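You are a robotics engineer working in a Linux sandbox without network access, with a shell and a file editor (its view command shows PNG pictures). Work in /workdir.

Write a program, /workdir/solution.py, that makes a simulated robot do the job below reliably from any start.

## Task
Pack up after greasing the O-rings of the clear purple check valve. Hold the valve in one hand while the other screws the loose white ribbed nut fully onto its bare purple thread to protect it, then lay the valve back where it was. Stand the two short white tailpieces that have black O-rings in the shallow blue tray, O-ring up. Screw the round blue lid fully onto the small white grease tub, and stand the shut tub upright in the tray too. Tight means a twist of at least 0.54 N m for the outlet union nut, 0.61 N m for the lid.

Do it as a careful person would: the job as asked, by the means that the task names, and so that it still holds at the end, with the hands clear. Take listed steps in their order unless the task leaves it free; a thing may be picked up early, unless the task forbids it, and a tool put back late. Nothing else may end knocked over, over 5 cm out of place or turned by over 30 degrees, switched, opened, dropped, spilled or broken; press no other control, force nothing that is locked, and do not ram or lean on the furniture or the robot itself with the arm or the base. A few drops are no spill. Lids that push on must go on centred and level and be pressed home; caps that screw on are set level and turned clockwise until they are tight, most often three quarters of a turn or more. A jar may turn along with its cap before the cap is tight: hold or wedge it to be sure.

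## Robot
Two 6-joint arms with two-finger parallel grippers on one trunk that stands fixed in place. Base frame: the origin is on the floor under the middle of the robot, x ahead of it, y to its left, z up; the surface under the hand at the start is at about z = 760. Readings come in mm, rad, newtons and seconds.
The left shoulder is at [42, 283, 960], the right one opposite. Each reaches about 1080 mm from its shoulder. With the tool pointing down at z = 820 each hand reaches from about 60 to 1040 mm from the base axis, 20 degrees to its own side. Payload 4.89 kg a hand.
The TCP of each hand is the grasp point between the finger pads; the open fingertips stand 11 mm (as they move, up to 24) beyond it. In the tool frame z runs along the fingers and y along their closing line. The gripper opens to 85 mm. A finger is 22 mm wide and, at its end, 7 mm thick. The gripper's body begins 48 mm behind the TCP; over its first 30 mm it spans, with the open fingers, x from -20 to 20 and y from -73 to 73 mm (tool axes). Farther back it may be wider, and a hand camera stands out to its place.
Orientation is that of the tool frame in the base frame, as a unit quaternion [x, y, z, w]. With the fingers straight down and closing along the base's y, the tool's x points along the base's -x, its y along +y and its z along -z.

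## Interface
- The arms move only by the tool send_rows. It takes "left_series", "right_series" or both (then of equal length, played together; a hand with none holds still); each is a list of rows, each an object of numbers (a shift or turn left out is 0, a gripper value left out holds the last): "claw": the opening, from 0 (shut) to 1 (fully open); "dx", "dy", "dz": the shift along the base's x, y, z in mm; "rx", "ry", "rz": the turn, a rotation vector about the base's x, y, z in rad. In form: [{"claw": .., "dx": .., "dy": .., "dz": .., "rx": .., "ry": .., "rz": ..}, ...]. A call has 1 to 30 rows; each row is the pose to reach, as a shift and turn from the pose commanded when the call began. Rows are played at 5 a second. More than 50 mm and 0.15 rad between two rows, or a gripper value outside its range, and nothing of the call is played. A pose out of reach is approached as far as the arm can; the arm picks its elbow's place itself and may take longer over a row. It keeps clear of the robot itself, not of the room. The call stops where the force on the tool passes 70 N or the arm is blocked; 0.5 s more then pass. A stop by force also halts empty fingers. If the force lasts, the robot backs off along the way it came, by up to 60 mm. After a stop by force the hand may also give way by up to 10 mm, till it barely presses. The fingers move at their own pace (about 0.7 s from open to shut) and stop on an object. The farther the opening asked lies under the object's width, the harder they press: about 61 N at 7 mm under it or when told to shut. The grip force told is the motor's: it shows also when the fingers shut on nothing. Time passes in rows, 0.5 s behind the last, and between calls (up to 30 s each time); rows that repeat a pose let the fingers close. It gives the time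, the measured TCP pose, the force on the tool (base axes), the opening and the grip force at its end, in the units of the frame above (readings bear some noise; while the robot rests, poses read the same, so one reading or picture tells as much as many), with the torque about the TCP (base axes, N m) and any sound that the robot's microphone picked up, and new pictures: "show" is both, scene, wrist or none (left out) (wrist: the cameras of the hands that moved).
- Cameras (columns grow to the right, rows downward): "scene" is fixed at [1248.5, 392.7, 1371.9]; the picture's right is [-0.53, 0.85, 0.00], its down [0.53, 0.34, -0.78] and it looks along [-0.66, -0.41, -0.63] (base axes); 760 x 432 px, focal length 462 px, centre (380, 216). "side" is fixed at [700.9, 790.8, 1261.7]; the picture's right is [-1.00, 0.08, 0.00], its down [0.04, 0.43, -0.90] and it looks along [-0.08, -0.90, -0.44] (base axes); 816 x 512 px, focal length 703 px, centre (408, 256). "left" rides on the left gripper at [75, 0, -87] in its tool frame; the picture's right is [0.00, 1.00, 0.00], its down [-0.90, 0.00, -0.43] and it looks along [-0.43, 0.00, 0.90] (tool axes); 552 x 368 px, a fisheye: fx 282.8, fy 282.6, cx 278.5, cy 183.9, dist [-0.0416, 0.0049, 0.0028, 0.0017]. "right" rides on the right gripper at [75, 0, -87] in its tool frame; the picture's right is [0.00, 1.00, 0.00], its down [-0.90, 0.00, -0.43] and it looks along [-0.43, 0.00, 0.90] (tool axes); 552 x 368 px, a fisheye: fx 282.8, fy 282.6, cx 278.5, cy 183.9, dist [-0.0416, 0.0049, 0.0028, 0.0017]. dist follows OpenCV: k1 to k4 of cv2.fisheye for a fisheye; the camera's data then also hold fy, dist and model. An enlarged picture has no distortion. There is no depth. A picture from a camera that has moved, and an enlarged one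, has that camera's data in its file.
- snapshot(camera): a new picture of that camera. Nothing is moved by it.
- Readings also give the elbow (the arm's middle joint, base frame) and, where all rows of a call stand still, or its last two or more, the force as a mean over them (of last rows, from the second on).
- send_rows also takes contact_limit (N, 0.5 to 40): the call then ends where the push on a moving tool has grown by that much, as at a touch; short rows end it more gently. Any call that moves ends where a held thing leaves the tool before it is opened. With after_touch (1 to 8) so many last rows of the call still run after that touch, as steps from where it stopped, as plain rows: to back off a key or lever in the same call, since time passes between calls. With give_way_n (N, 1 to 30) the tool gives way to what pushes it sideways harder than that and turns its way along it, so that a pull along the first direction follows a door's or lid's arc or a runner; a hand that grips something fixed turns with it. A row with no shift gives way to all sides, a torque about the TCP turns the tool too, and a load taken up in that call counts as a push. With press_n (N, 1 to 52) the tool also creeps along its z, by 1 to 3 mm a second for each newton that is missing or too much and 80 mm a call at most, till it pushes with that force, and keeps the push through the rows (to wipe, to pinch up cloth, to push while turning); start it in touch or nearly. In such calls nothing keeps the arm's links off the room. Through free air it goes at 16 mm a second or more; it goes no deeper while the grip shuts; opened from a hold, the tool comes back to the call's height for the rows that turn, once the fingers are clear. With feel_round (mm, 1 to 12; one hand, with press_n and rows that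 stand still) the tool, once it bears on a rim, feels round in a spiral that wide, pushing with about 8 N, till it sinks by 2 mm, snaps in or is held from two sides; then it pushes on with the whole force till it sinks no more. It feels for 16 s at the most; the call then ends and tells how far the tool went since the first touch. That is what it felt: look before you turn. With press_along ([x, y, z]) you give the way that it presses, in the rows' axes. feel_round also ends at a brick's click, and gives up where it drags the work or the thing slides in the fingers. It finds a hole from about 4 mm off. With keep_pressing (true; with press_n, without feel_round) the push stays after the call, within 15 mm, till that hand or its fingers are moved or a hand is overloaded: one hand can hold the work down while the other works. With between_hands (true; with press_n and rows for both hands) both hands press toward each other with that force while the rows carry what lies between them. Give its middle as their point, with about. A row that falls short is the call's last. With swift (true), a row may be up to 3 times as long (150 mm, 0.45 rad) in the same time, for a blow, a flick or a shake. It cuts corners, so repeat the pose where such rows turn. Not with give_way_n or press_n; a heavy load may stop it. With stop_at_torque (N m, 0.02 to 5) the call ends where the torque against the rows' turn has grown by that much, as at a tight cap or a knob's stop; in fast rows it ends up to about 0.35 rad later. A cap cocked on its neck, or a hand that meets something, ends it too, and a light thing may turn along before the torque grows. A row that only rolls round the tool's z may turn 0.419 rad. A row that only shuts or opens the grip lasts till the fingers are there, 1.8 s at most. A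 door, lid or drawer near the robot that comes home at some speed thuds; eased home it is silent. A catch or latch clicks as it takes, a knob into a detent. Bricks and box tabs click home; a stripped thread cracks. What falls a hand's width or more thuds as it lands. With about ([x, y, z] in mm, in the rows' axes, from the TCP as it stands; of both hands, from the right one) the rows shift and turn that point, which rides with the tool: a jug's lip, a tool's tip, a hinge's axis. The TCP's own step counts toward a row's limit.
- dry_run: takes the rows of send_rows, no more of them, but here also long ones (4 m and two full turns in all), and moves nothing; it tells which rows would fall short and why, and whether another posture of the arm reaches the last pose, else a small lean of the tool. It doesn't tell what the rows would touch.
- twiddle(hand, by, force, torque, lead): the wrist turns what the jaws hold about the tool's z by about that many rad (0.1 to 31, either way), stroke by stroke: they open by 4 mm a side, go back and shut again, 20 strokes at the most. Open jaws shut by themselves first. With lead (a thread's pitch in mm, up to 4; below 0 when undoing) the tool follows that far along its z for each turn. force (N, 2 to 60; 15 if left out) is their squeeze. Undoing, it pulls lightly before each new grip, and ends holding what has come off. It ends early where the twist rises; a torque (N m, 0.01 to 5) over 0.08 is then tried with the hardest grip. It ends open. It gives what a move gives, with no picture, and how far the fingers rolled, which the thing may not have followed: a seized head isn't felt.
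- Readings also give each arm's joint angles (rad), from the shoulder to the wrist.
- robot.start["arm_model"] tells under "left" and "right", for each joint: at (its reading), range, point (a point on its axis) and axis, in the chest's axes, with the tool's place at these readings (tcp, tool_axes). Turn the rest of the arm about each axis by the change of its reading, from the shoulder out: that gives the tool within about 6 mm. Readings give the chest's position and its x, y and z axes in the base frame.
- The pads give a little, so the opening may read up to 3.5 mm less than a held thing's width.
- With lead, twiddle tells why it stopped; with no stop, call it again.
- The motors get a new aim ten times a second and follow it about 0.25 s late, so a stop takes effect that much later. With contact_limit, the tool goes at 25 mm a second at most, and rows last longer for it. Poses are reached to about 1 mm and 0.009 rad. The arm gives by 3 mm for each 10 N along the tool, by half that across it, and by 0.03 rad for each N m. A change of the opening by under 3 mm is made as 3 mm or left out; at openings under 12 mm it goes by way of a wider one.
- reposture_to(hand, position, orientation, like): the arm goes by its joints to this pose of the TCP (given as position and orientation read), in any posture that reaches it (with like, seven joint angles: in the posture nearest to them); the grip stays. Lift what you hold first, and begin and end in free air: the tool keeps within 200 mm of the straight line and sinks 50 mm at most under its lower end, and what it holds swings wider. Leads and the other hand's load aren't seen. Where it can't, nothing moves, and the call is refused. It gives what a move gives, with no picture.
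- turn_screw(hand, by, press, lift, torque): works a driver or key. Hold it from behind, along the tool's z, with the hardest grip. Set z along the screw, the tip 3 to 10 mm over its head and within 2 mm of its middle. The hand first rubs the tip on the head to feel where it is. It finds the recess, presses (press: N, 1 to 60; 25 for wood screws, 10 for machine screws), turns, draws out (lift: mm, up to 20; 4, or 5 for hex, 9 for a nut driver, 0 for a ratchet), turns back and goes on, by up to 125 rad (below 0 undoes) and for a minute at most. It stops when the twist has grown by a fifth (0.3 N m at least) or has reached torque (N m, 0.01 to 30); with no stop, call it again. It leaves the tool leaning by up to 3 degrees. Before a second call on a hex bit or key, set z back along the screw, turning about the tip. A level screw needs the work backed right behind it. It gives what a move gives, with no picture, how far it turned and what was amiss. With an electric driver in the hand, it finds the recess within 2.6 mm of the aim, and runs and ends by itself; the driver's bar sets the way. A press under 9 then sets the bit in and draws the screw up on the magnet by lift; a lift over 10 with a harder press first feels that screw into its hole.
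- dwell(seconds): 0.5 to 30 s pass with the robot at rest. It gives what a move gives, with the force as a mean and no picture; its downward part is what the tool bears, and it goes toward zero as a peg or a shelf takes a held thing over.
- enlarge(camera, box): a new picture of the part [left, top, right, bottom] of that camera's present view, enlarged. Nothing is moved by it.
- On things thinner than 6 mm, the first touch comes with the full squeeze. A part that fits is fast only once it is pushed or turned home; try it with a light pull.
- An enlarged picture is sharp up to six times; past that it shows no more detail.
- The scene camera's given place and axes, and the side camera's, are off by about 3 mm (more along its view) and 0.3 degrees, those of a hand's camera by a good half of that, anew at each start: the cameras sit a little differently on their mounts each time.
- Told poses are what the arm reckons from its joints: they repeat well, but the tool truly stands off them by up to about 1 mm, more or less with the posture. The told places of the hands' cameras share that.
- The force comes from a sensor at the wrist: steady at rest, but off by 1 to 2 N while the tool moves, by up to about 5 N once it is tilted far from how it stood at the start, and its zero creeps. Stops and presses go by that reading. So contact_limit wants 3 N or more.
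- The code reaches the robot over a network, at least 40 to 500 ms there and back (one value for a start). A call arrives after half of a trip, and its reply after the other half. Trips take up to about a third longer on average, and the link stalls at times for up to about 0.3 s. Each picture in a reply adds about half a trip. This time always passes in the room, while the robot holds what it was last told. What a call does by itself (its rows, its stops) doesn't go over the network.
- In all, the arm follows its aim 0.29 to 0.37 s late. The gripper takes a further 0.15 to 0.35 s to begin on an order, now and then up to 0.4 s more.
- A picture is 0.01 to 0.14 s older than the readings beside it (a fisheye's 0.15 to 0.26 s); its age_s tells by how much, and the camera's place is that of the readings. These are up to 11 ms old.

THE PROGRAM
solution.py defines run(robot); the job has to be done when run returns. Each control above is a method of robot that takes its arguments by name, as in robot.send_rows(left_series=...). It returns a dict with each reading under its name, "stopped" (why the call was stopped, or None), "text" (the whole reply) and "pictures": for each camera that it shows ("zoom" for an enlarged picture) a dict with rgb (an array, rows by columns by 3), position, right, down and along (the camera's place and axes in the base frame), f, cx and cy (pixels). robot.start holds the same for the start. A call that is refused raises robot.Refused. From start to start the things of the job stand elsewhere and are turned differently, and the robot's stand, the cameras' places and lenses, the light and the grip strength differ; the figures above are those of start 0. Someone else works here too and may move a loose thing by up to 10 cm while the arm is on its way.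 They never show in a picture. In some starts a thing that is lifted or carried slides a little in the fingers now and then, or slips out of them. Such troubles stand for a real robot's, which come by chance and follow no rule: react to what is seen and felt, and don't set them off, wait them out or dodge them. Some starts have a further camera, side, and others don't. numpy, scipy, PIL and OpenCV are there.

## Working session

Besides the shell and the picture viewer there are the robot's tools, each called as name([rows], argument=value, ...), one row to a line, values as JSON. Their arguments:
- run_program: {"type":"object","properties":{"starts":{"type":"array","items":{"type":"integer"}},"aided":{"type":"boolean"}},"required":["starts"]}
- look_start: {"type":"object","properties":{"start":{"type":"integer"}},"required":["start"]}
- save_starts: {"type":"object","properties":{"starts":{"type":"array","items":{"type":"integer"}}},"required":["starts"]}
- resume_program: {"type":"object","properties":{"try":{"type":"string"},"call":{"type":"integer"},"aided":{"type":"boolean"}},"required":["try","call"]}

Start 0 reads:
time_s: 0.0
left_position: [513.0, 225.1, 1030.6]
left_orientation: [0.0, 1.0, 0.0, 0.0]
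left_ft_force: [0.0, 0.0, 0.0]
left_ft_torque: [0.0, 0.0, 0.0]
left_opening: 85.1
left_grip_force: 0.2
left_joint angles: [0.131, -0.002, 0.0, 1.864, 1.862, 1.571, 0.131]
left_elbow: [58.0, 413.0, 1385.0]
right_position: [586.1, -287.9, 998.7]
right_orientation: [0.001, 1.0, 0.0, 0.0]
right_ft_force: [0.0, 0.0, 0.0]
right_ft_torque: [0.0, 0.0, 0.0]
right_opening: 85.1
right_grip_force: 0.1
right_joint angles: [-0.003, 0.141, 0.0, 1.796, 1.936, 1.571, -0.002]
right_elbow: [119.0, -413.1, 1381.1]
chest position: [-0.1, -0.1, 959.9]
chest axes: [[1.0, -0.0002, 0.0], [0.0002, 1.0, 0.0], [0.0, 0.0, 1.0]]
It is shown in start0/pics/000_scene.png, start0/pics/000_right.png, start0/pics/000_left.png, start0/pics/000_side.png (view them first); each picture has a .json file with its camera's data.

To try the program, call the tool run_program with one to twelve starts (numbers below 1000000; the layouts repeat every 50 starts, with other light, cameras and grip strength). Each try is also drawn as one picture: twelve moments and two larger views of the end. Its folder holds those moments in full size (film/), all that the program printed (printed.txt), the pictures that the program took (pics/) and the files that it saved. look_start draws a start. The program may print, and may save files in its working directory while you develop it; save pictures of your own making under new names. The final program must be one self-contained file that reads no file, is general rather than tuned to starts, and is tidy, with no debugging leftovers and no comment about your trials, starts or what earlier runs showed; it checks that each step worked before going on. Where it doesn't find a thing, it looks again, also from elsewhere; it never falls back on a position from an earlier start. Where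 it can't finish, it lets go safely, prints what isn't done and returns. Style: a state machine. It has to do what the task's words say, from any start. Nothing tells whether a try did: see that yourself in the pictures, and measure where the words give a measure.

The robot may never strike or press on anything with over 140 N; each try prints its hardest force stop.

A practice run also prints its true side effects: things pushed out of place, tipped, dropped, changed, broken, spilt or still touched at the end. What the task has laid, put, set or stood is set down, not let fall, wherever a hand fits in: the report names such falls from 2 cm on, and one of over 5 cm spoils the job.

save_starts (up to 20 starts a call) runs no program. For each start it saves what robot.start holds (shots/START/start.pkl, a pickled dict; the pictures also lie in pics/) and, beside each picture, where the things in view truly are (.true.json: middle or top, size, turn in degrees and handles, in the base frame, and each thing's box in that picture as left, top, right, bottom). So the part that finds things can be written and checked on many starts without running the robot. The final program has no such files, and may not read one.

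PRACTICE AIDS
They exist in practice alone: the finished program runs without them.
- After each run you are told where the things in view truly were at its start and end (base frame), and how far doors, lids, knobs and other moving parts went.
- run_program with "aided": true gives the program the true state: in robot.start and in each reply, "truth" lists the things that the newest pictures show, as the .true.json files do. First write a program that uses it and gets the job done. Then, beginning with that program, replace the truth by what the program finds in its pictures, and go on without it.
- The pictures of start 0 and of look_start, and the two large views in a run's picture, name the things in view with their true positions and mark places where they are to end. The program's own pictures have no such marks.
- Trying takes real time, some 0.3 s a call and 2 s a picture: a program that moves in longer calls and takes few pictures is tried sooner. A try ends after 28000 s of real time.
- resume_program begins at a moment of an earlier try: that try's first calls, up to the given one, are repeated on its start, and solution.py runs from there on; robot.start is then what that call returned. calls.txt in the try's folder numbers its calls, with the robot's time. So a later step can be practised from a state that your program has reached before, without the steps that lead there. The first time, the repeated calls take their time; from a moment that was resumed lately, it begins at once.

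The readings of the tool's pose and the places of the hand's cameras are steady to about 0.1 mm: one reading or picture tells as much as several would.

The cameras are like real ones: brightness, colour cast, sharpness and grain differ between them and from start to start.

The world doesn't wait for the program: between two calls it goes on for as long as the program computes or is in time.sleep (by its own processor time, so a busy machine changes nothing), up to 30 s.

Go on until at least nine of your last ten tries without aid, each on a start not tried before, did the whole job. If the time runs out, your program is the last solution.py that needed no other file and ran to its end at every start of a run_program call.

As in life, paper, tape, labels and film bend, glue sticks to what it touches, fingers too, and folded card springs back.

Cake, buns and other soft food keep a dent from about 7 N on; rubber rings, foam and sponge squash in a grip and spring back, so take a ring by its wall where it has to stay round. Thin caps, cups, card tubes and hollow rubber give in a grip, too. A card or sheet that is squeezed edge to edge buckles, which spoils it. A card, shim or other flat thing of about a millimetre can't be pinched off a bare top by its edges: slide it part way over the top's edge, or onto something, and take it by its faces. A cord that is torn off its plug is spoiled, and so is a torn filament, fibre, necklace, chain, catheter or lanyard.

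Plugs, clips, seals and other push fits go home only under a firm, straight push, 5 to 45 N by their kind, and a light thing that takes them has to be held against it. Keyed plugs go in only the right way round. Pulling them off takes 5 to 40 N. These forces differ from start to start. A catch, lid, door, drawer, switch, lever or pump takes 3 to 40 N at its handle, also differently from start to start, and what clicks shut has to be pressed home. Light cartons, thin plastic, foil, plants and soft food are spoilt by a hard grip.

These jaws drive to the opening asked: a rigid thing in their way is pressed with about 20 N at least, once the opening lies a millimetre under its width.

```bash
cd /workdir; ls -laR . | head -50; cat start0/pics/*.json; nproc; free -g; python3 -c "import cv2, scipy, numpy; print(cv2.__version__, scipy.__version__, numpy.__version__)"; python3 --version
```

```text
.:
total 16
drwxr-xr-x  4 agent agent 4096 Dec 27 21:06 .
drwxr-xr-x 22 root  root  4096 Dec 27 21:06 ..
drwxr-xr-x  2 agent agent 4096 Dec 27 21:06 pics
drwxr-xr-x  3 agent agent 4096 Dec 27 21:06 start0

./pics:
total 8
drwxr-xr-x 2 agent agent 4096 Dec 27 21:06 .
drwxr-xr-x 4 agent agent 4096 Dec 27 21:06 ..

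./start0:
total 12
drwxr-xr-x 3 agent agent 4096 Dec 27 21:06 .
drwxr-xr-x 4 agent agent 4096 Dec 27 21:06 ..
drwxr-xr-x 2 agent agent 4096 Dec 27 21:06 pics

./start0/pics:
total 1564
drwxr-xr-x 2 agent agent   4096 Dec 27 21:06 .
drwxr-xr-x 3 agent agent   4096 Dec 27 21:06 ..
-rw-r--r-- 1 agent agent    271 Jan  1  1970 000_left.json
-rw-r--r-- 1 agent agent 315575 Jan  1  1970 000_left.png
-rw-r--r-- 1 agent agent    268 Jan  1  1970 000_right.json
-rw-r--r-- 1 agent agent 312228 Jan  1  1970 000_right.png
-rw-r--r-- 1 agent agent    195 Jan  1  1970 000_scene.json
-rw-r--r-- 1 agent agent 421262 Jan  1  1970 000_scene.png
-rw-r--r-- 1 agent agent    195 Jan  1  1970 000_side.json
-rw-r--r-- 1 agent agent 517023 Jan  1  1970 000_side.png
{"position": [437.5, 225.9, 1118.3], "right": [-0.0001, 1.0, -0.0021], "down": [0.9022, 0.0011, 0.4313], "along": [0.4313, -0.0018, -0.9022], "f": 282.8, "cx": 278.5, "cy": 183.9, "fy": 282.6, "dist": [-0.0416, 0.0049, 0.0028, 0.0017], "model": "fisheye", "age_s": 0.223}{"position": [511.7, -288.4, 1087.0], "right": [0.001, 1.0, -0.0024], "down": [0.902, 0.0002, 0.4318], "along": [0.4318, -0.0026, -0.902], "f": 282.8, "cx": 278.5, "cy": 183.9, "fy": 282.6, "dist": [-0.0416, 0.0049, 0.0028, 0.0017], "model": "fisheye", "age_s": 0.161}{"position": [1248.5, 392.7, 1371.9], "right": [-0.5314, 0.8471, 0.0], "down": [0.534, 0.335, -0.7763], "along": [-0.6576, -0.4126, -0.6304], "f": 462.2, "cx": 380.0, "cy": 216.0, "age_s": 0.031}{"position": [700.9, 790.8, 1261.7], "right": [-0.9965, 0.0835, 0.0], "down": [0.0364, 0.435, -0.8997], "along": [-0.0751, -0.8966, -0.4365], "f": 703.4, "cx": 408.0, "cy": 256.0, "age_s": 0.027}2
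               total        used        free      shared  buff/cache   available
Mem:               3           0           3           0           0           3
Swap:              0           0           0
4.12.0 1.16.1 2.3.5
Python 3.13.15
```

View /workdir/start0/pics/000_scene.png

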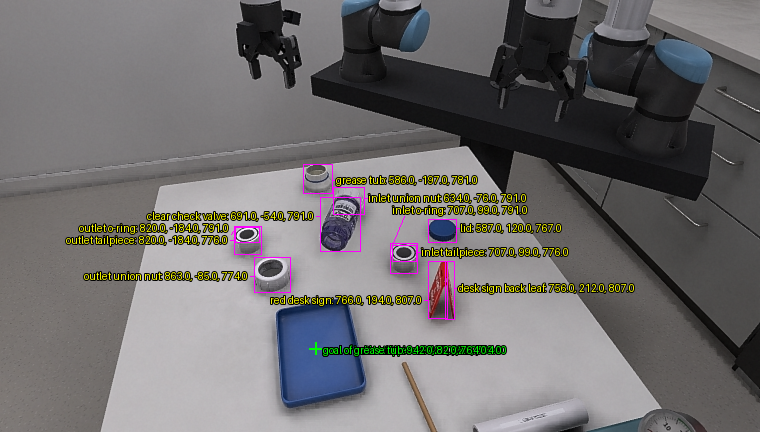

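View /workdir/start0/pics/000_side.png

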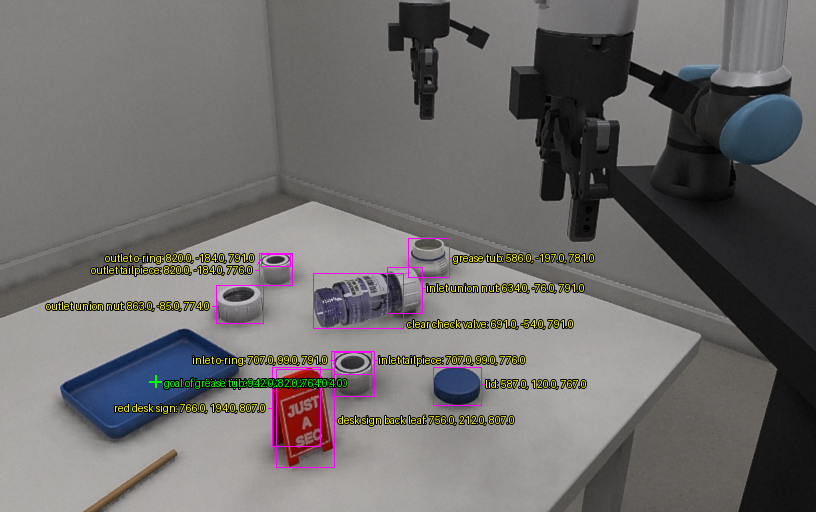

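View /workdir/start0/pics/000_left.png

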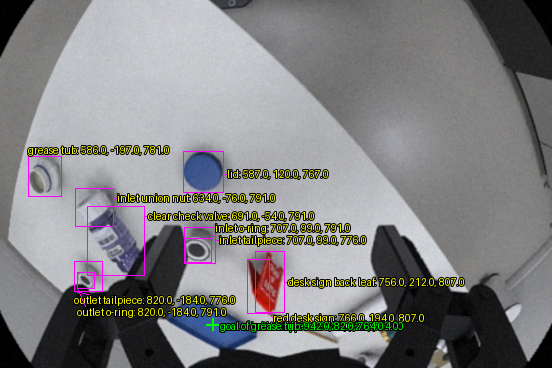

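View /workdir/start0/pics/000_right.png

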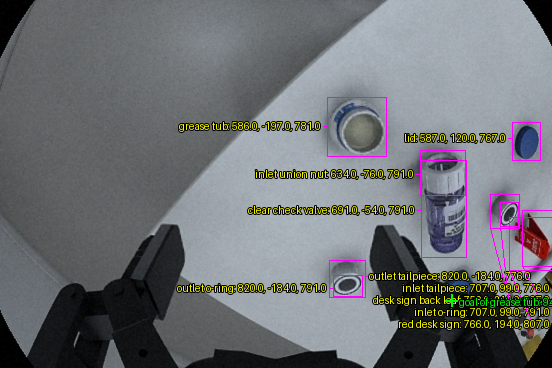

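save_starts(starts=[0,1,2,3,4,5,6,7,8,9,10,11,12,13,14,15,16,17,18,19])

```text
shots/0: start.pkl, pics/000_scene.true.json, pics/000_right.true.json, pics/000_left.true.json, pics/000_side.true.json
shots/1: start.pkl, pics/000_scene.true.json, pics/000_right.true.json, pics/000_left.true.json, pics/000_side.true.json
shots/2: start.pkl, pics/000_scene.true.json, pics/000_right.true.json, pics/000_left.true.json, pics/000_side.true.json
shots/3: start.pkl, pics/000_scene.true.json, pics/000_right.true.json, pics/000_left.true.json, pics/000_side.true.json
shots/4: start.pkl, pics/000_scene.true.json, pics/000_right.true.json, pics/000_left.true.json, pics/000_side.true.json
shots/5: start.pkl, pics/000_scene.true.json, pics/000_right.true.json, pics/000_left.true.json, pics/000_side.true.json
shots/6: start.pkl, pics/000_scene.true.json, pics/000_right.true.json, pics/000_left.true.json, pics/000_side.true.json
shots/7: start.pkl, pics/000_scene.true.json, pics/000_right.true.json, pics/000_left.true.json, pics/000_side.true.json
shots/8: start.pkl, pics/000_scene.true.json, pics/000_right.true.json, pics/000_left.true.json, pics/000_side.true.json
shots/9: start.pkl, pics/000_scene.true.json, pics/000_right.true.json, pics/000_left.true.json, pics/000_side.true.json
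shots/10: start.pkl, pics/000_scene.true.json, pics/000_right.true.json, pics/000_left.true.json, pics/000_side.true.json
shots/11: start.pkl, pics/000_scene.true.json, pics/000_right.true.json, pics/000_left.true.json, pics/000_side.true.json
shots/12: start.pkl, pics/000_scene.true.json, pics/000_right.true.json, pics/000_left.true.json, pics/000_side.true.json
shots/13: start.pkl, pics/000_scene.true.json, pics/000_right.true.json, pics/000_left.true.json, pics/000_side.true.json
shots/14: start.pkl, pics/000_scene.true.json, pics/000_right.true.json, pics/000_left.true.json, pics/000_side.true.json
shots/15: start.pkl, pics/000_scene.true.json, pics/000_right.true.json, pics/000_left.true.json, pics/000_side.true.json
shots/16: start.pkl, pics/000_scene.true.json, pics/000_right.true.json, pics/000_left.true.json, pics/000_side.true.json
shots/17: start.pkl, pics/000_scene.true.json, pics/000_right.true.json, pics/000_left.true.json, pics/000_side.true.json
shots/18: start.pkl, pics/000_scene.true.json, pics/000_right.true.json, pics/000_left.true.json, pics/000_side.true.json
shots/19: start.pkl, pics/000_scene.true.json, pics/000_right.true.json, pics/000_left.true.json, pics/000_side.true.json
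```

```bash
cd /workdir; ls -R shots/0; cat shots/0/pics/000_scene.true.json; python3 -c "
import pickle
s=pickle.load(open('shots/0/start.pkl','rb'))
for k,v in s.items():
    if k=='pictures':
        for c,p in v.items(): print(c,{a:(b if a!='rgb' else b.shape) for a,b in p.items()})
    else: print(k,repr(v))
"
```

```text
shots/0:
pics
start.pkl

shots/0/pics:
000_left.json
000_left.png
000_left.true.json
000_right.json
000_right.png
000_right.true.json
000_scene.json
000_scene.png
000_scene.true.json
000_side.json
000_side.png
000_side.true.json
{"time_s": 0.0, "things": [{"name": "clear check valve", "centre": [691.0, -54.0, 791.0], "size": [61.0, 61.0, 192.0], "yaw": 111.0, "tilt": 90, "foot_top_z": [760.0, 821.0], "box": [320, 197, 360, 251]}, {"name": "outlet tailpiece", "centre": [820.0, -184.0, 776.0], "size": [49.0, 49.0, 32.0], "yaw": 45.0, "tilt": 0, "foot_top_z": [760.0, 792.0], "box": [234, 226, 261, 254]}, {"name": "parts tray", "top": [942.0, 82.0, 764.0], "size": [164.0, 114.0], "yaw": -135.0}, {"name": "inlet tailpiece", "centre": [707.0, 99.0, 776.0], "size": [49.0, 49.0, 32.0], "yaw": 45.0, "tilt": 0, "foot_top_z": [760.0, 792.0], "box": [390, 243, 417, 273]}, {"name": "grease tub", "centre": [586.0, -197.0, 781.0], "size": [64.0, 64.0, 43.0], "yaw": -44.0, "tilt": 0, "foot_top_z": [760.0, 803.0], "box": [303, 164, 332, 193]}, {"name": "lid", "centre": [587.0, 120.0, 767.0], "size": [54.0, 54.0, 15.0], "yaw": 45.0, "tilt": 0, "foot_top_z": [760.0, 775.0], "box": [428, 219, 456, 242]}, {"name": "inlet union nut", "centre": [634.0, -76.0, 791.0], "size": [61.0, 61.0, 29.0], "yaw": -69.0, "tilt": 90, "foot_top_z": [760.0, 821.0], "box": [333, 187, 364, 214]}, {"name": "outlet o-ring", "centre": [820.0, -184.0, 791.0], "size": [44.0, 43.0, 3.0], "yaw":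 45.0, "tilt": 0, "foot_top_z": [790.0, 792.0], "box": [235, 227, 259, 242]}, {"name": "desk sign back leaf", "centre": [756.0, 212.0, 807.0], "moves": "turns", "axis": [0.87, 0.49, 0.0], "pivot": [761.0, 203.0, 840.0], "now": 0.0, "shut_open": [-20.0, 0.0], "box": [445, 261, 454, 319]}, {"name": "inlet o-ring", "centre": [707.0, 99.0, 791.0], "size": [44.0, 43.0, 3.0], "yaw": 45.0, "tilt": 0, "foot_top_z": [790.0, 792.0], "box": [392, 245, 416, 261]}, {"name": "red desk sign", "centre": [766.0, 194.0, 807.0], "size": [50.0, 21.0, 93.0], "yaw": 29.0, "tilt": 0, "foot_top_z": [760.0, 853.0], "box": [428, 261, 447, 318]}, {"name": "outlet union nut", "centre": [863.0, -85.0, 774.0], "size": [61.0, 61.0, 29.0], "yaw": 45.0, "tilt": 0, "foot_top_z": [760.0, 789.0], "box": [254, 257, 290, 292]}]}stopped None
text 'time_s: 0.0\nleft_position: [513.0, 225.1, 1030.6]\nleft_orientation: [0.0, 1.0, 0.0, 0.0]\nleft_ft_force: [0.0, 0.0, 0.0]\nleft_ft_torque: [0.0, 0.0, 0.0]\nleft_opening: 85.1\nleft_grip_force: 0.2\nleft_joint angles: [0.131, -0.002, 0.0, 1.864, 1.862, 1.571, 0.131]\nleft_elbow: [58.0, 413.0, 1385.0]\nright_position: [586.1, -287.9, 998.7]\nright_orientation: [0.001, 1.0, 0.0, 0.0]\nright_ft_force: [0.0, 0.0, 0.0]\nright_ft_torque: [0.0, 0.0, 0.0]\nright_opening: 85.1\nright_grip_force: 0.1\nright_joint angles: [-0.003, 0.141, 0.0, 1.796, 1.936, 1.571, -0.002]\nright_elbow: [119.0, -413.1, 1381.1]\nchest position: [-0.1, -0.1, 959.9]\nchest axes: [[1.0, -0.0002, 0.0], [0.0002, 1.0, 0.0], [0.0, 0.0, 1.0]]'
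time_s 0.0
left_position [513.0, 225.1, 1030.6]
left_orientation [0.0, 1.0, 0.0, 0.0]
left_ft_force [0.0, 0.0, 0.0]
left_ft_torque [0.0, 0.0, 0.0]
left_opening 85.1
left_grip_force 0.2
left_joint angles [0.131, -0.002, 0.0, 1.864, 1.862, 1.571, 0.131]
left_elbow [58.0, 413.0, 1385.0]
right_position [586.1, -287.9, 998.7]
right_orientation [0.001, 1.0, 0.0, 0.0]
right_ft_force [0.0, 0.0, 0.0]
right_ft_torque [0.0, 0.0, 0.0]
right_opening 85.1
right_grip_force 0.1
right_joint angles [-0.003, 0.141, 0.0, 1.796, 1.936, 1.571, -0.002]
right_elbow [119.0, -413.1, 1381.1]
chest position [-0.1, -0.1, 959.9]
chest axes [[1.0, -0.0002, 0.0], [0.0002, 1.0, 0.0], [0.0, 0.0, 1.0]]
scene {'position': array([1248.5,  392.7, 1371.9]), 'right': array([-0.5314,  0.8471,  0.    ]), 'down': array([ 0.534 ,  0.335 , -0.7763]), 'along': array([-0.6576, -0.4126, -0.6304]), 'f': 462.2, 'cx': 380.0, 'cy': 216.0, 'age_s': 0.031, 'rgb': (432, 760, 3)}
right {'position': array([ 511.7, -288.4, 1087. ]), 'right': array([ 0.001 ,  1.    , -0.0024]), 'down': array([9.020e-01, 2.000e-04, 4.318e-01]), 'along': array([ 0.4318, -0.0026, -0.902 ]), 'f': 282.8, 'cx': 278.5, 'cy': 183.9, 'fy': 282.6, 'dist': array([-0.0416,  0.0049,  0.0028,  0.0017]), 'model': 'fisheye', 'age_s': 0.161, 'rgb': (368, 552, 3)}
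left {'position': array([ 437.5,  225.9, 1118.3]), 'right': array([-1.0e-04,  1.0e+00, -2.1e-03]), 'down': array([0.9022, 0.0011, 0.4313]), 'along': array([ 0.4313, -0.0018, -0.9022]), 'f': 282.8, 'cx': 278.5, 'cy': 183.9, 'fy': 282.6, 'dist': array([-0.0416,  0.0049,  0.0028,  0.0017]), 'model': 'fisheye', 'age_s': 0.223, 'rgb': (368, 552, 3)}
side {'position': array([ 700.9,  790.8, 1261.7]), 'right': array([-0.9965,  0.0835,  0.    ]), 'down': array([ 0.0364,  0.435 , -0.8997]), 'along': array([-0.0751, -0.8966, -0.4365]), 'f': 703.4, 'cx': 408.0, 'cy': 256.0, 'age_s': 0.027, 'rgb': (512, 816, 3)}
arm_model {'left': {'at': [0.1309, -0.00192, 0.0, 1.86331, 1.86139, 1.57045, 0.13055], 'range': [[-2.96706, 2.96706], [-1.65806, 1.95477], [0.0, 0.0], [0.03491, 2.86234], [-1.15192, 4.76475], [-2.96706, 2.96706], [-3.05433, 3.05433]], 'point': [[60.0, 420.0, 0.0], [42.0, 283.2, 0.0], [42.0, 283.2, 0.0], [58.3, 413.2, 425.0], [430.6, 364.2, 312.7], [414.1, 238.3, 312.7], [513.2, 225.2, 212.7]], 'axis': [[0.0, 0.0, -1.0], [0.1304, 0.9915, 0.0], [0.0, 0.0, 0.0], [0.1304, 0.9915, 0.0], [-0.1304, -0.9915, 0.0], [0.9915, -0.1304, 0.0], [0.0, 0.0004, 1.0]], 'slides': [False, False, False, False, False, False, False], 'tcp': [513.2, 225.1, 70.6], 'tool_axes': [[-1.0, 0.0003, 0.0], [0.0003, 1.0, -0.0004], [0.0, -0.0004, -1.0]]}, 'right': {'at': [-0.00297, 0.14067, 0.0, 1.79542, 1.93627, 1.57115, -0.00192], 'range': [[-2.96706, 2.96706], [-1.65806, 1.95477], [0.0, 0.0], [0.03491, 2.86234], [-1.15192, 4.76475], [-2.96706, 2.96706], [-3.05433, 3.05433]], 'point': [[60.0, -420.0, 0.0], [60.4, -282.0, 0.0], [60.4, -282.0, 0.0], [119.6, -413.2, 420.8], [485.7, -414.3, 280.8], [486.1, -287.3, 280.8], [586.1, -287.6, 180.8]], 'axis': [[0.0, 0.0, 1.0], [0.003, 1.0, 0.0], [0.0, 0.0, 0.0], [0.003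, 1.0, 0.0], [-0.003, -1.0, 0.0], [-1.0, 0.003, -0.0003], [0.0003, -0.0003, -1.0]], 'slides': [False, False, False, False, False, False, False], 'tcp': [586.2, -287.7, 38.8], 'tool_axes': [[-1.0, 0.0011, -0.0003], [0.0011, 1.0, -0.0003], [0.0003, -0.0003, -1.0]]}}
```

save_starts(starts=[20,21,22,23,24,25,26,27,28,29,30,31,32,33,34,35,36,37,38,39])

```text
shots/20: start.pkl, pics/000_scene.true.json, pics/000_right.true.json, pics/000_left.true.json, pics/000_side.true.json
shots/21: start.pkl, pics/000_scene.true.json, pics/000_right.true.json, pics/000_left.true.json, pics/000_side.true.json
shots/22: start.pkl, pics/000_scene.true.json, pics/000_right.true.json, pics/000_left.true.json, pics/000_side.true.json
shots/23: start.pkl, pics/000_scene.true.json, pics/000_right.true.json, pics/000_left.true.json, pics/000_side.true.json
shots/24: start.pkl, pics/000_scene.true.json, pics/000_right.true.json, pics/000_left.true.json, pics/000_side.true.json
shots/25: start.pkl, pics/000_scene.true.json, pics/000_right.true.json, pics/000_left.true.json, pics/000_side.true.json
shots/26: start.pkl, pics/000_scene.true.json, pics/000_right.true.json, pics/000_left.true.json, pics/000_side.true.json
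shots/27: start.pkl, pics/000_scene.true.json, pics/000_right.true.json, pics/000_left.true.json, pics/000_side.true.json
shots/28: start.pkl, pics/000_scene.true.json, pics/000_right.true.json, pics/000_left.true.json, pics/000_side.true.json
shots/29: start.pkl, pics/000_scene.true.json, pics/000_right.true.json, pics/000_left.true.json, pics/000_side.true.json
shots/30: start.pkl, pics/000_scene.true.json, pics/000_right.true.json, pics/000_left.true.json, pics/000_side.true.json
shots/31: start.pkl, pics/000_scene.true.json, pics/000_right.true.json, pics/000_left.true.json, pics/000_side.true.json
shots/32: start.pkl, pics/000_scene.true.json, pics/000_right.true.json, pics/000_left.true.json, pics/000_side.true.json
shots/33: start.pkl, pics/000_scene.true.json, pics/000_right.true.json, pics/000_left.true.json, pics/000_side.true.json
shots/34: start.pkl, pics/000_scene.true.json, pics/000_right.true.json, pics/000_left.true.json, pics/000_side.true.json
shots/35: start.pkl, pics/000_scene.true.json, pics/000_right.true.json, pics/000_left.true.json, pics/000_side.true.json
shots/36: start.pkl, pics/000_scene.true.json, pics/000_right.true.json, pics/000_left.true.json, pics/000_side.true.json
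shots/37: start.pkl, pics/000_scene.true.json, pics/000_right.true.json, pics/000_left.true.json, pics/000_side.true.json
shots/38: start.pkl, pics/000_scene.true.json, pics/000_right.true.json, pics/000_left.true.json, pics/000_side.true.json
shots/39: start.pkl, pics/000_scene.true.json, pics/000_right.true.json, pics/000_left.true.json, pics/000_side.true.json
```

```bash
cd /workdir; mkdir -p dev view; cat > dev/sheet.py <<'E'
import pickle,sys,cv2,numpy as np
def sheet(ims,cols,out,scale=1):
    h=max(i.shape[0] for i in ims); w=max(i.shape[1] for i in ims)
    rows=(len(ims)+cols-1)//cols
    S=np.zeros((rows*h,cols*w,3),np.uint8)
    for k,i in enumerate(ims):
        S[k//cols*h:k//cols*h+i.shape[0],k%cols*w:k%cols*w+i.shape[1]]=i
    if scale!=1: S=cv2.resize(S,None,fx=scale,fy=scale,interpolation=cv2.INTER_AREA)
    cv2.imwrite(out,S[:,:,::-1])
if __name__=='__main__':
    cam=sys.argv[1]; ims=[]
    for n in range(int(sys.argv[2]),int(sys.argv[3])):
        s=pickle.load(open(f'shots/{n}/start.pkl','rb'))
        im=s['pictures'][cam]['rgb'].copy()
        cv2.putText(im,str(n),(5,25),0,0.9,(255,255,0),2); ims.append(im)
    sheet(ims,3,'view/s.png',0.85)
E
python3 dev/sheet.py scene 1 13
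python3 - <<'E'
import json,pickle
for n in range(20):
    s=pickle.load(open(f'/workdir/shots/{n}/start.pkl','rb'))
    T={}
    for c in s['pictures']:
        for t in json.load(open(f'/workdir/shots/{n}/pics/000_{c}.true.json'))['things']: T[t['name']]=t
    print(n,list(s['pictures']),s['pictures']['scene']['position'],s['pictures']['scene']['rgb'].shape,s['chest position'])
    print('   ',' | '.join(f"{k[:14]} {[int(x) for x in t.get('centre',t.get('top'))]} {[int(x) for x in t.get('size',[])]} {t.get('yaw')}" for k,t in sorted(T.items()) if 'o-ring' not in k and n<6))
E
```

```text
0 ['scene', 'right', 'left', 'side'] [1248.5  392.7 1371.9] (432, 760, 3) [-0.1, -0.1, 959.9]
    clear check va [691, -54, 791] [61, 61, 192] 111.0 | desk sign back [756, 212, 807] [] None | grease tub [586, -197, 781] [64, 64, 43] -44.0 | inlet tailpiec [707, 99, 776] [49, 49, 32] 45.0 | inlet union nu [634, -76, 791] [61, 61, 29] -69.0 | lid [587, 120, 767] [54, 54, 15] 45.0 | outlet tailpie [820, -184, 776] [49, 49, 32] 45.0 | outlet union n [863, -85, 774] [61, 61, 29] 45.0 | parts tray [942, 82, 764] [164, 114] -135.0 | red desk sign [766, 194, 807] [50, 21, 93] 29.0
1 ['scene', 'right', 'left', 'side'] [1029.5  712.8 1404.1] (432, 760, 3) [-0.2, 0.1, 959.9]
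    clear check va [691, -54, 791] [61, 61, 192] 111.0 | desk sign back [756, 212, 807] [] None | grease tub [429, 9, 781] [64, 64, 43] -29.0 | inlet tailpiec [707, 99, 776] [49, 49, 32] 45.0 | inlet union nu [634, -76, 791] [61, 61, 29] -69.0 | lid [587, 120, 767] [54, 54, 15] 45.0 | outlet tailpie [820, -184, 776] [49, 49, 32] 45.0 | outlet union n [863, -85, 774] [61, 61, 29] 45.0 | parts tray [955, 68, 764] [164, 114] 100.0 | red desk sign [766, 194, 807] [50, 21, 93] 29.0
2 ['scene', 'right', 'left', 'side'] [ 899.  -516.8 1579.1] (432, 760, 3) [-0.2, 0.2, 960.2]
    blue parts tra [881, 34, 770] [170, 120, 20] -43.0 | clear check va [655, -89, 791] [61, 61, 192] 111.0 | desk sign back [721, 177, 807] [] None | grease tub [408, 12, 781] [64, 64, 43] -31.0 | inlet tailpiec [672, 63, 776] [49, 49, 32] 45.0 | inlet union nu [598, -111, 791] [61, 61, 29] -69.0 | leak tester [911, 504, 835] [190, 129, 150] 45.0 | lid [552, 85, 767] [54, 54, 15] 45.0 | long pipe stub [856, 361, 777] [34, 33, 150] -134.0 | outlet tailpie [785, -219, 776] [49, 49, 32] 45.0 | parts tray [881, 34, 764] [164, 114] -43.0 | red desk sign [731, 159, 807] [50, 21, 93] 29.0 | tester bleed b [932, 496, 840] [] None | wooden dowel [919, 247, 764] [200, 8, 8] 51.0
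3 ['scene', 'right', 'left', 'side'] [1149.6 -414.6 1369.9] (432, 760, 3) [-0.2, 0.1, 960.0]
    clear check va [691, -54, 791] [61, 61, 192] 111.0 | desk sign back [756, 212, 807] [] None | grease tub [634, 205, 781] [64, 64, 43] 132.0 | inlet tailpiec [707, 99, 776] [49, 49, 32] 45.0 | inlet union nu [634, -76, 791] [61, 61, 29] -69.0 | lid [587, 120, 767] [54, 54, 15] 45.0 | outlet tailpie [820, -184, 776] [49, 49, 32] 45.0 | outlet union n [863, -85, 774] [61, 61, 29] 45.0 | parts tray [938, 42, 764] [164, 114] -83.0 | red desk sign [766, 194, 807] [50, 21, 93] 29.0
4 ['scene', 'right', 'left', 'side'] [ 256.3  671.4 1339.7] (432, 760, 3) [-0.1, -0.1, 959.9]
    clear check va [726, -19, 791] [61, 61, 192] 111.0 | desk sign back [792, 247, 807] [] None | grease tub [542, -11, 781] [64, 64, 43] -113.0 | inlet tailpiec [742, 134, 776] [49, 49, 32] 45.0 | inlet union nu [669, -40, 791] [61, 61, 29] -69.0 | lid [622, 155, 767] [54, 54, 15] 45.0 | long pipe stub [927, 432, 777] [34, 33, 150] -134.0 | outlet tailpie [856, -149, 776] [49, 49, 32] 45.0 | outlet union n [898, -50, 774] [61, 61, 29] 45.0 | parts tray [973, 89, 764] [164, 114] -168.0 | red desk sign [802, 230, 807] [50, 21, 93] 29.0
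5 ['scene', 'right', 'left', 'side'] [1110.2  357.6 1665.5] (432, 760, 3) [0.1, 0.1, 959.8]
    clear check va [691, -54, 791] [61, 61, 192] 111.0 | desk sign back [756, 212, 807] [] None | grease tub [339, 3, 781] [64, 64, 43] -48.0 | inlet tailpiec [707, 99, 776] [49, 49, 32] 45.0 | inlet union nu [634, -76, 791] [61, 61, 29] -69.0 | lid [587, 120, 767] [54, 54, 15] 45.0 | long pipe stub [892, 396, 777] [34, 33, 150] -134.0 | outlet tailpie [820, -184, 776] [49, 49, 32] 45.0 | outlet union n [863, -85, 774] [61, 61, 29] 45.0 | parts tray [965, 58, 764] [164, 114] 161.0 | red desk sign [766, 194, 807] [50, 21, 93] 29.0 | tester bleed b [967, 532, 840] [] None | wooden dowel [955, 283, 764] [200, 8, 8] 51.0
6 ['scene', 'right', 'left', 'side'] [1018.9  529.8 1621.3] (432, 760, 3) [-0.1, 0.0, 959.9]
    
7 ['scene', 'right', 'left', 'side'] [1038.9 -387.8 1534.6] (432, 760, 3) [-0.0, -0.1, 959.8]
    
8 ['scene', 'right', 'left', 'side'] [1293.1  -74.3 1522.7] (432, 760, 3) [0.0, 0.0, 960.0]
    
9 ['scene', 'right', 'left', 'side'] [1039.4 -401.9 1518.8] (432, 760, 3) [-0.1, 0.1, 959.8]
    
10 ['scene', 'right', 'left', 'side'] [1265.3 -142.2 1537.4] (432, 760, 3) [0.1, 0.0, 960.0]
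    
11 ['scene', 'right', 'left', 'side'] [1389.5  351.6 1432.9] (432, 760, 3) [-0.2, -0.1, 959.9]
    
12 ['scene', 'right', 'left', 'side'] [1205.8  388.1 1511.6] (432, 760, 3) [-0.0, -0.0, 959.8]
    
13 ['scene', 'right', 'left', 'side'] [1907.7 -456.  1826.3] (432, 760, 3) [0.0, 0.2, 960.0]
    
14 ['scene', 'right', 'left', 'side'] [1242.1 -146.7 1536.3] (432, 760, 3) [-0.1, -0.1, 960.1]
    
15 ['scene', 'right', 'left', 'side'] [1492.7 -137.  1864.9] (432, 760, 3) [-0.1, -0.2, 959.9]
    
16 ['scene', 'right', 'left', 'side'] [1215.8 -102.  1553.1] (432, 760, 3) [-0.1, -0.1, 960.0]
    
17 ['scene', 'right', 'left', 'side'] [1154.5 -360.7 1490.3] (432, 760, 3) [-0.1, 0.0, 960.0]
    
18 ['scene', 'right', 'left', 'side'] [1210.   -41.7 1564.7] (432, 760, 3) [-0.2, 0.0, 959.9]
    
19 ['scene', 'right', 'left', 'side'] [1281.9 -116.4 1466.4] (432, 760, 3) [0.1, 0.0, 960.1]
    
```

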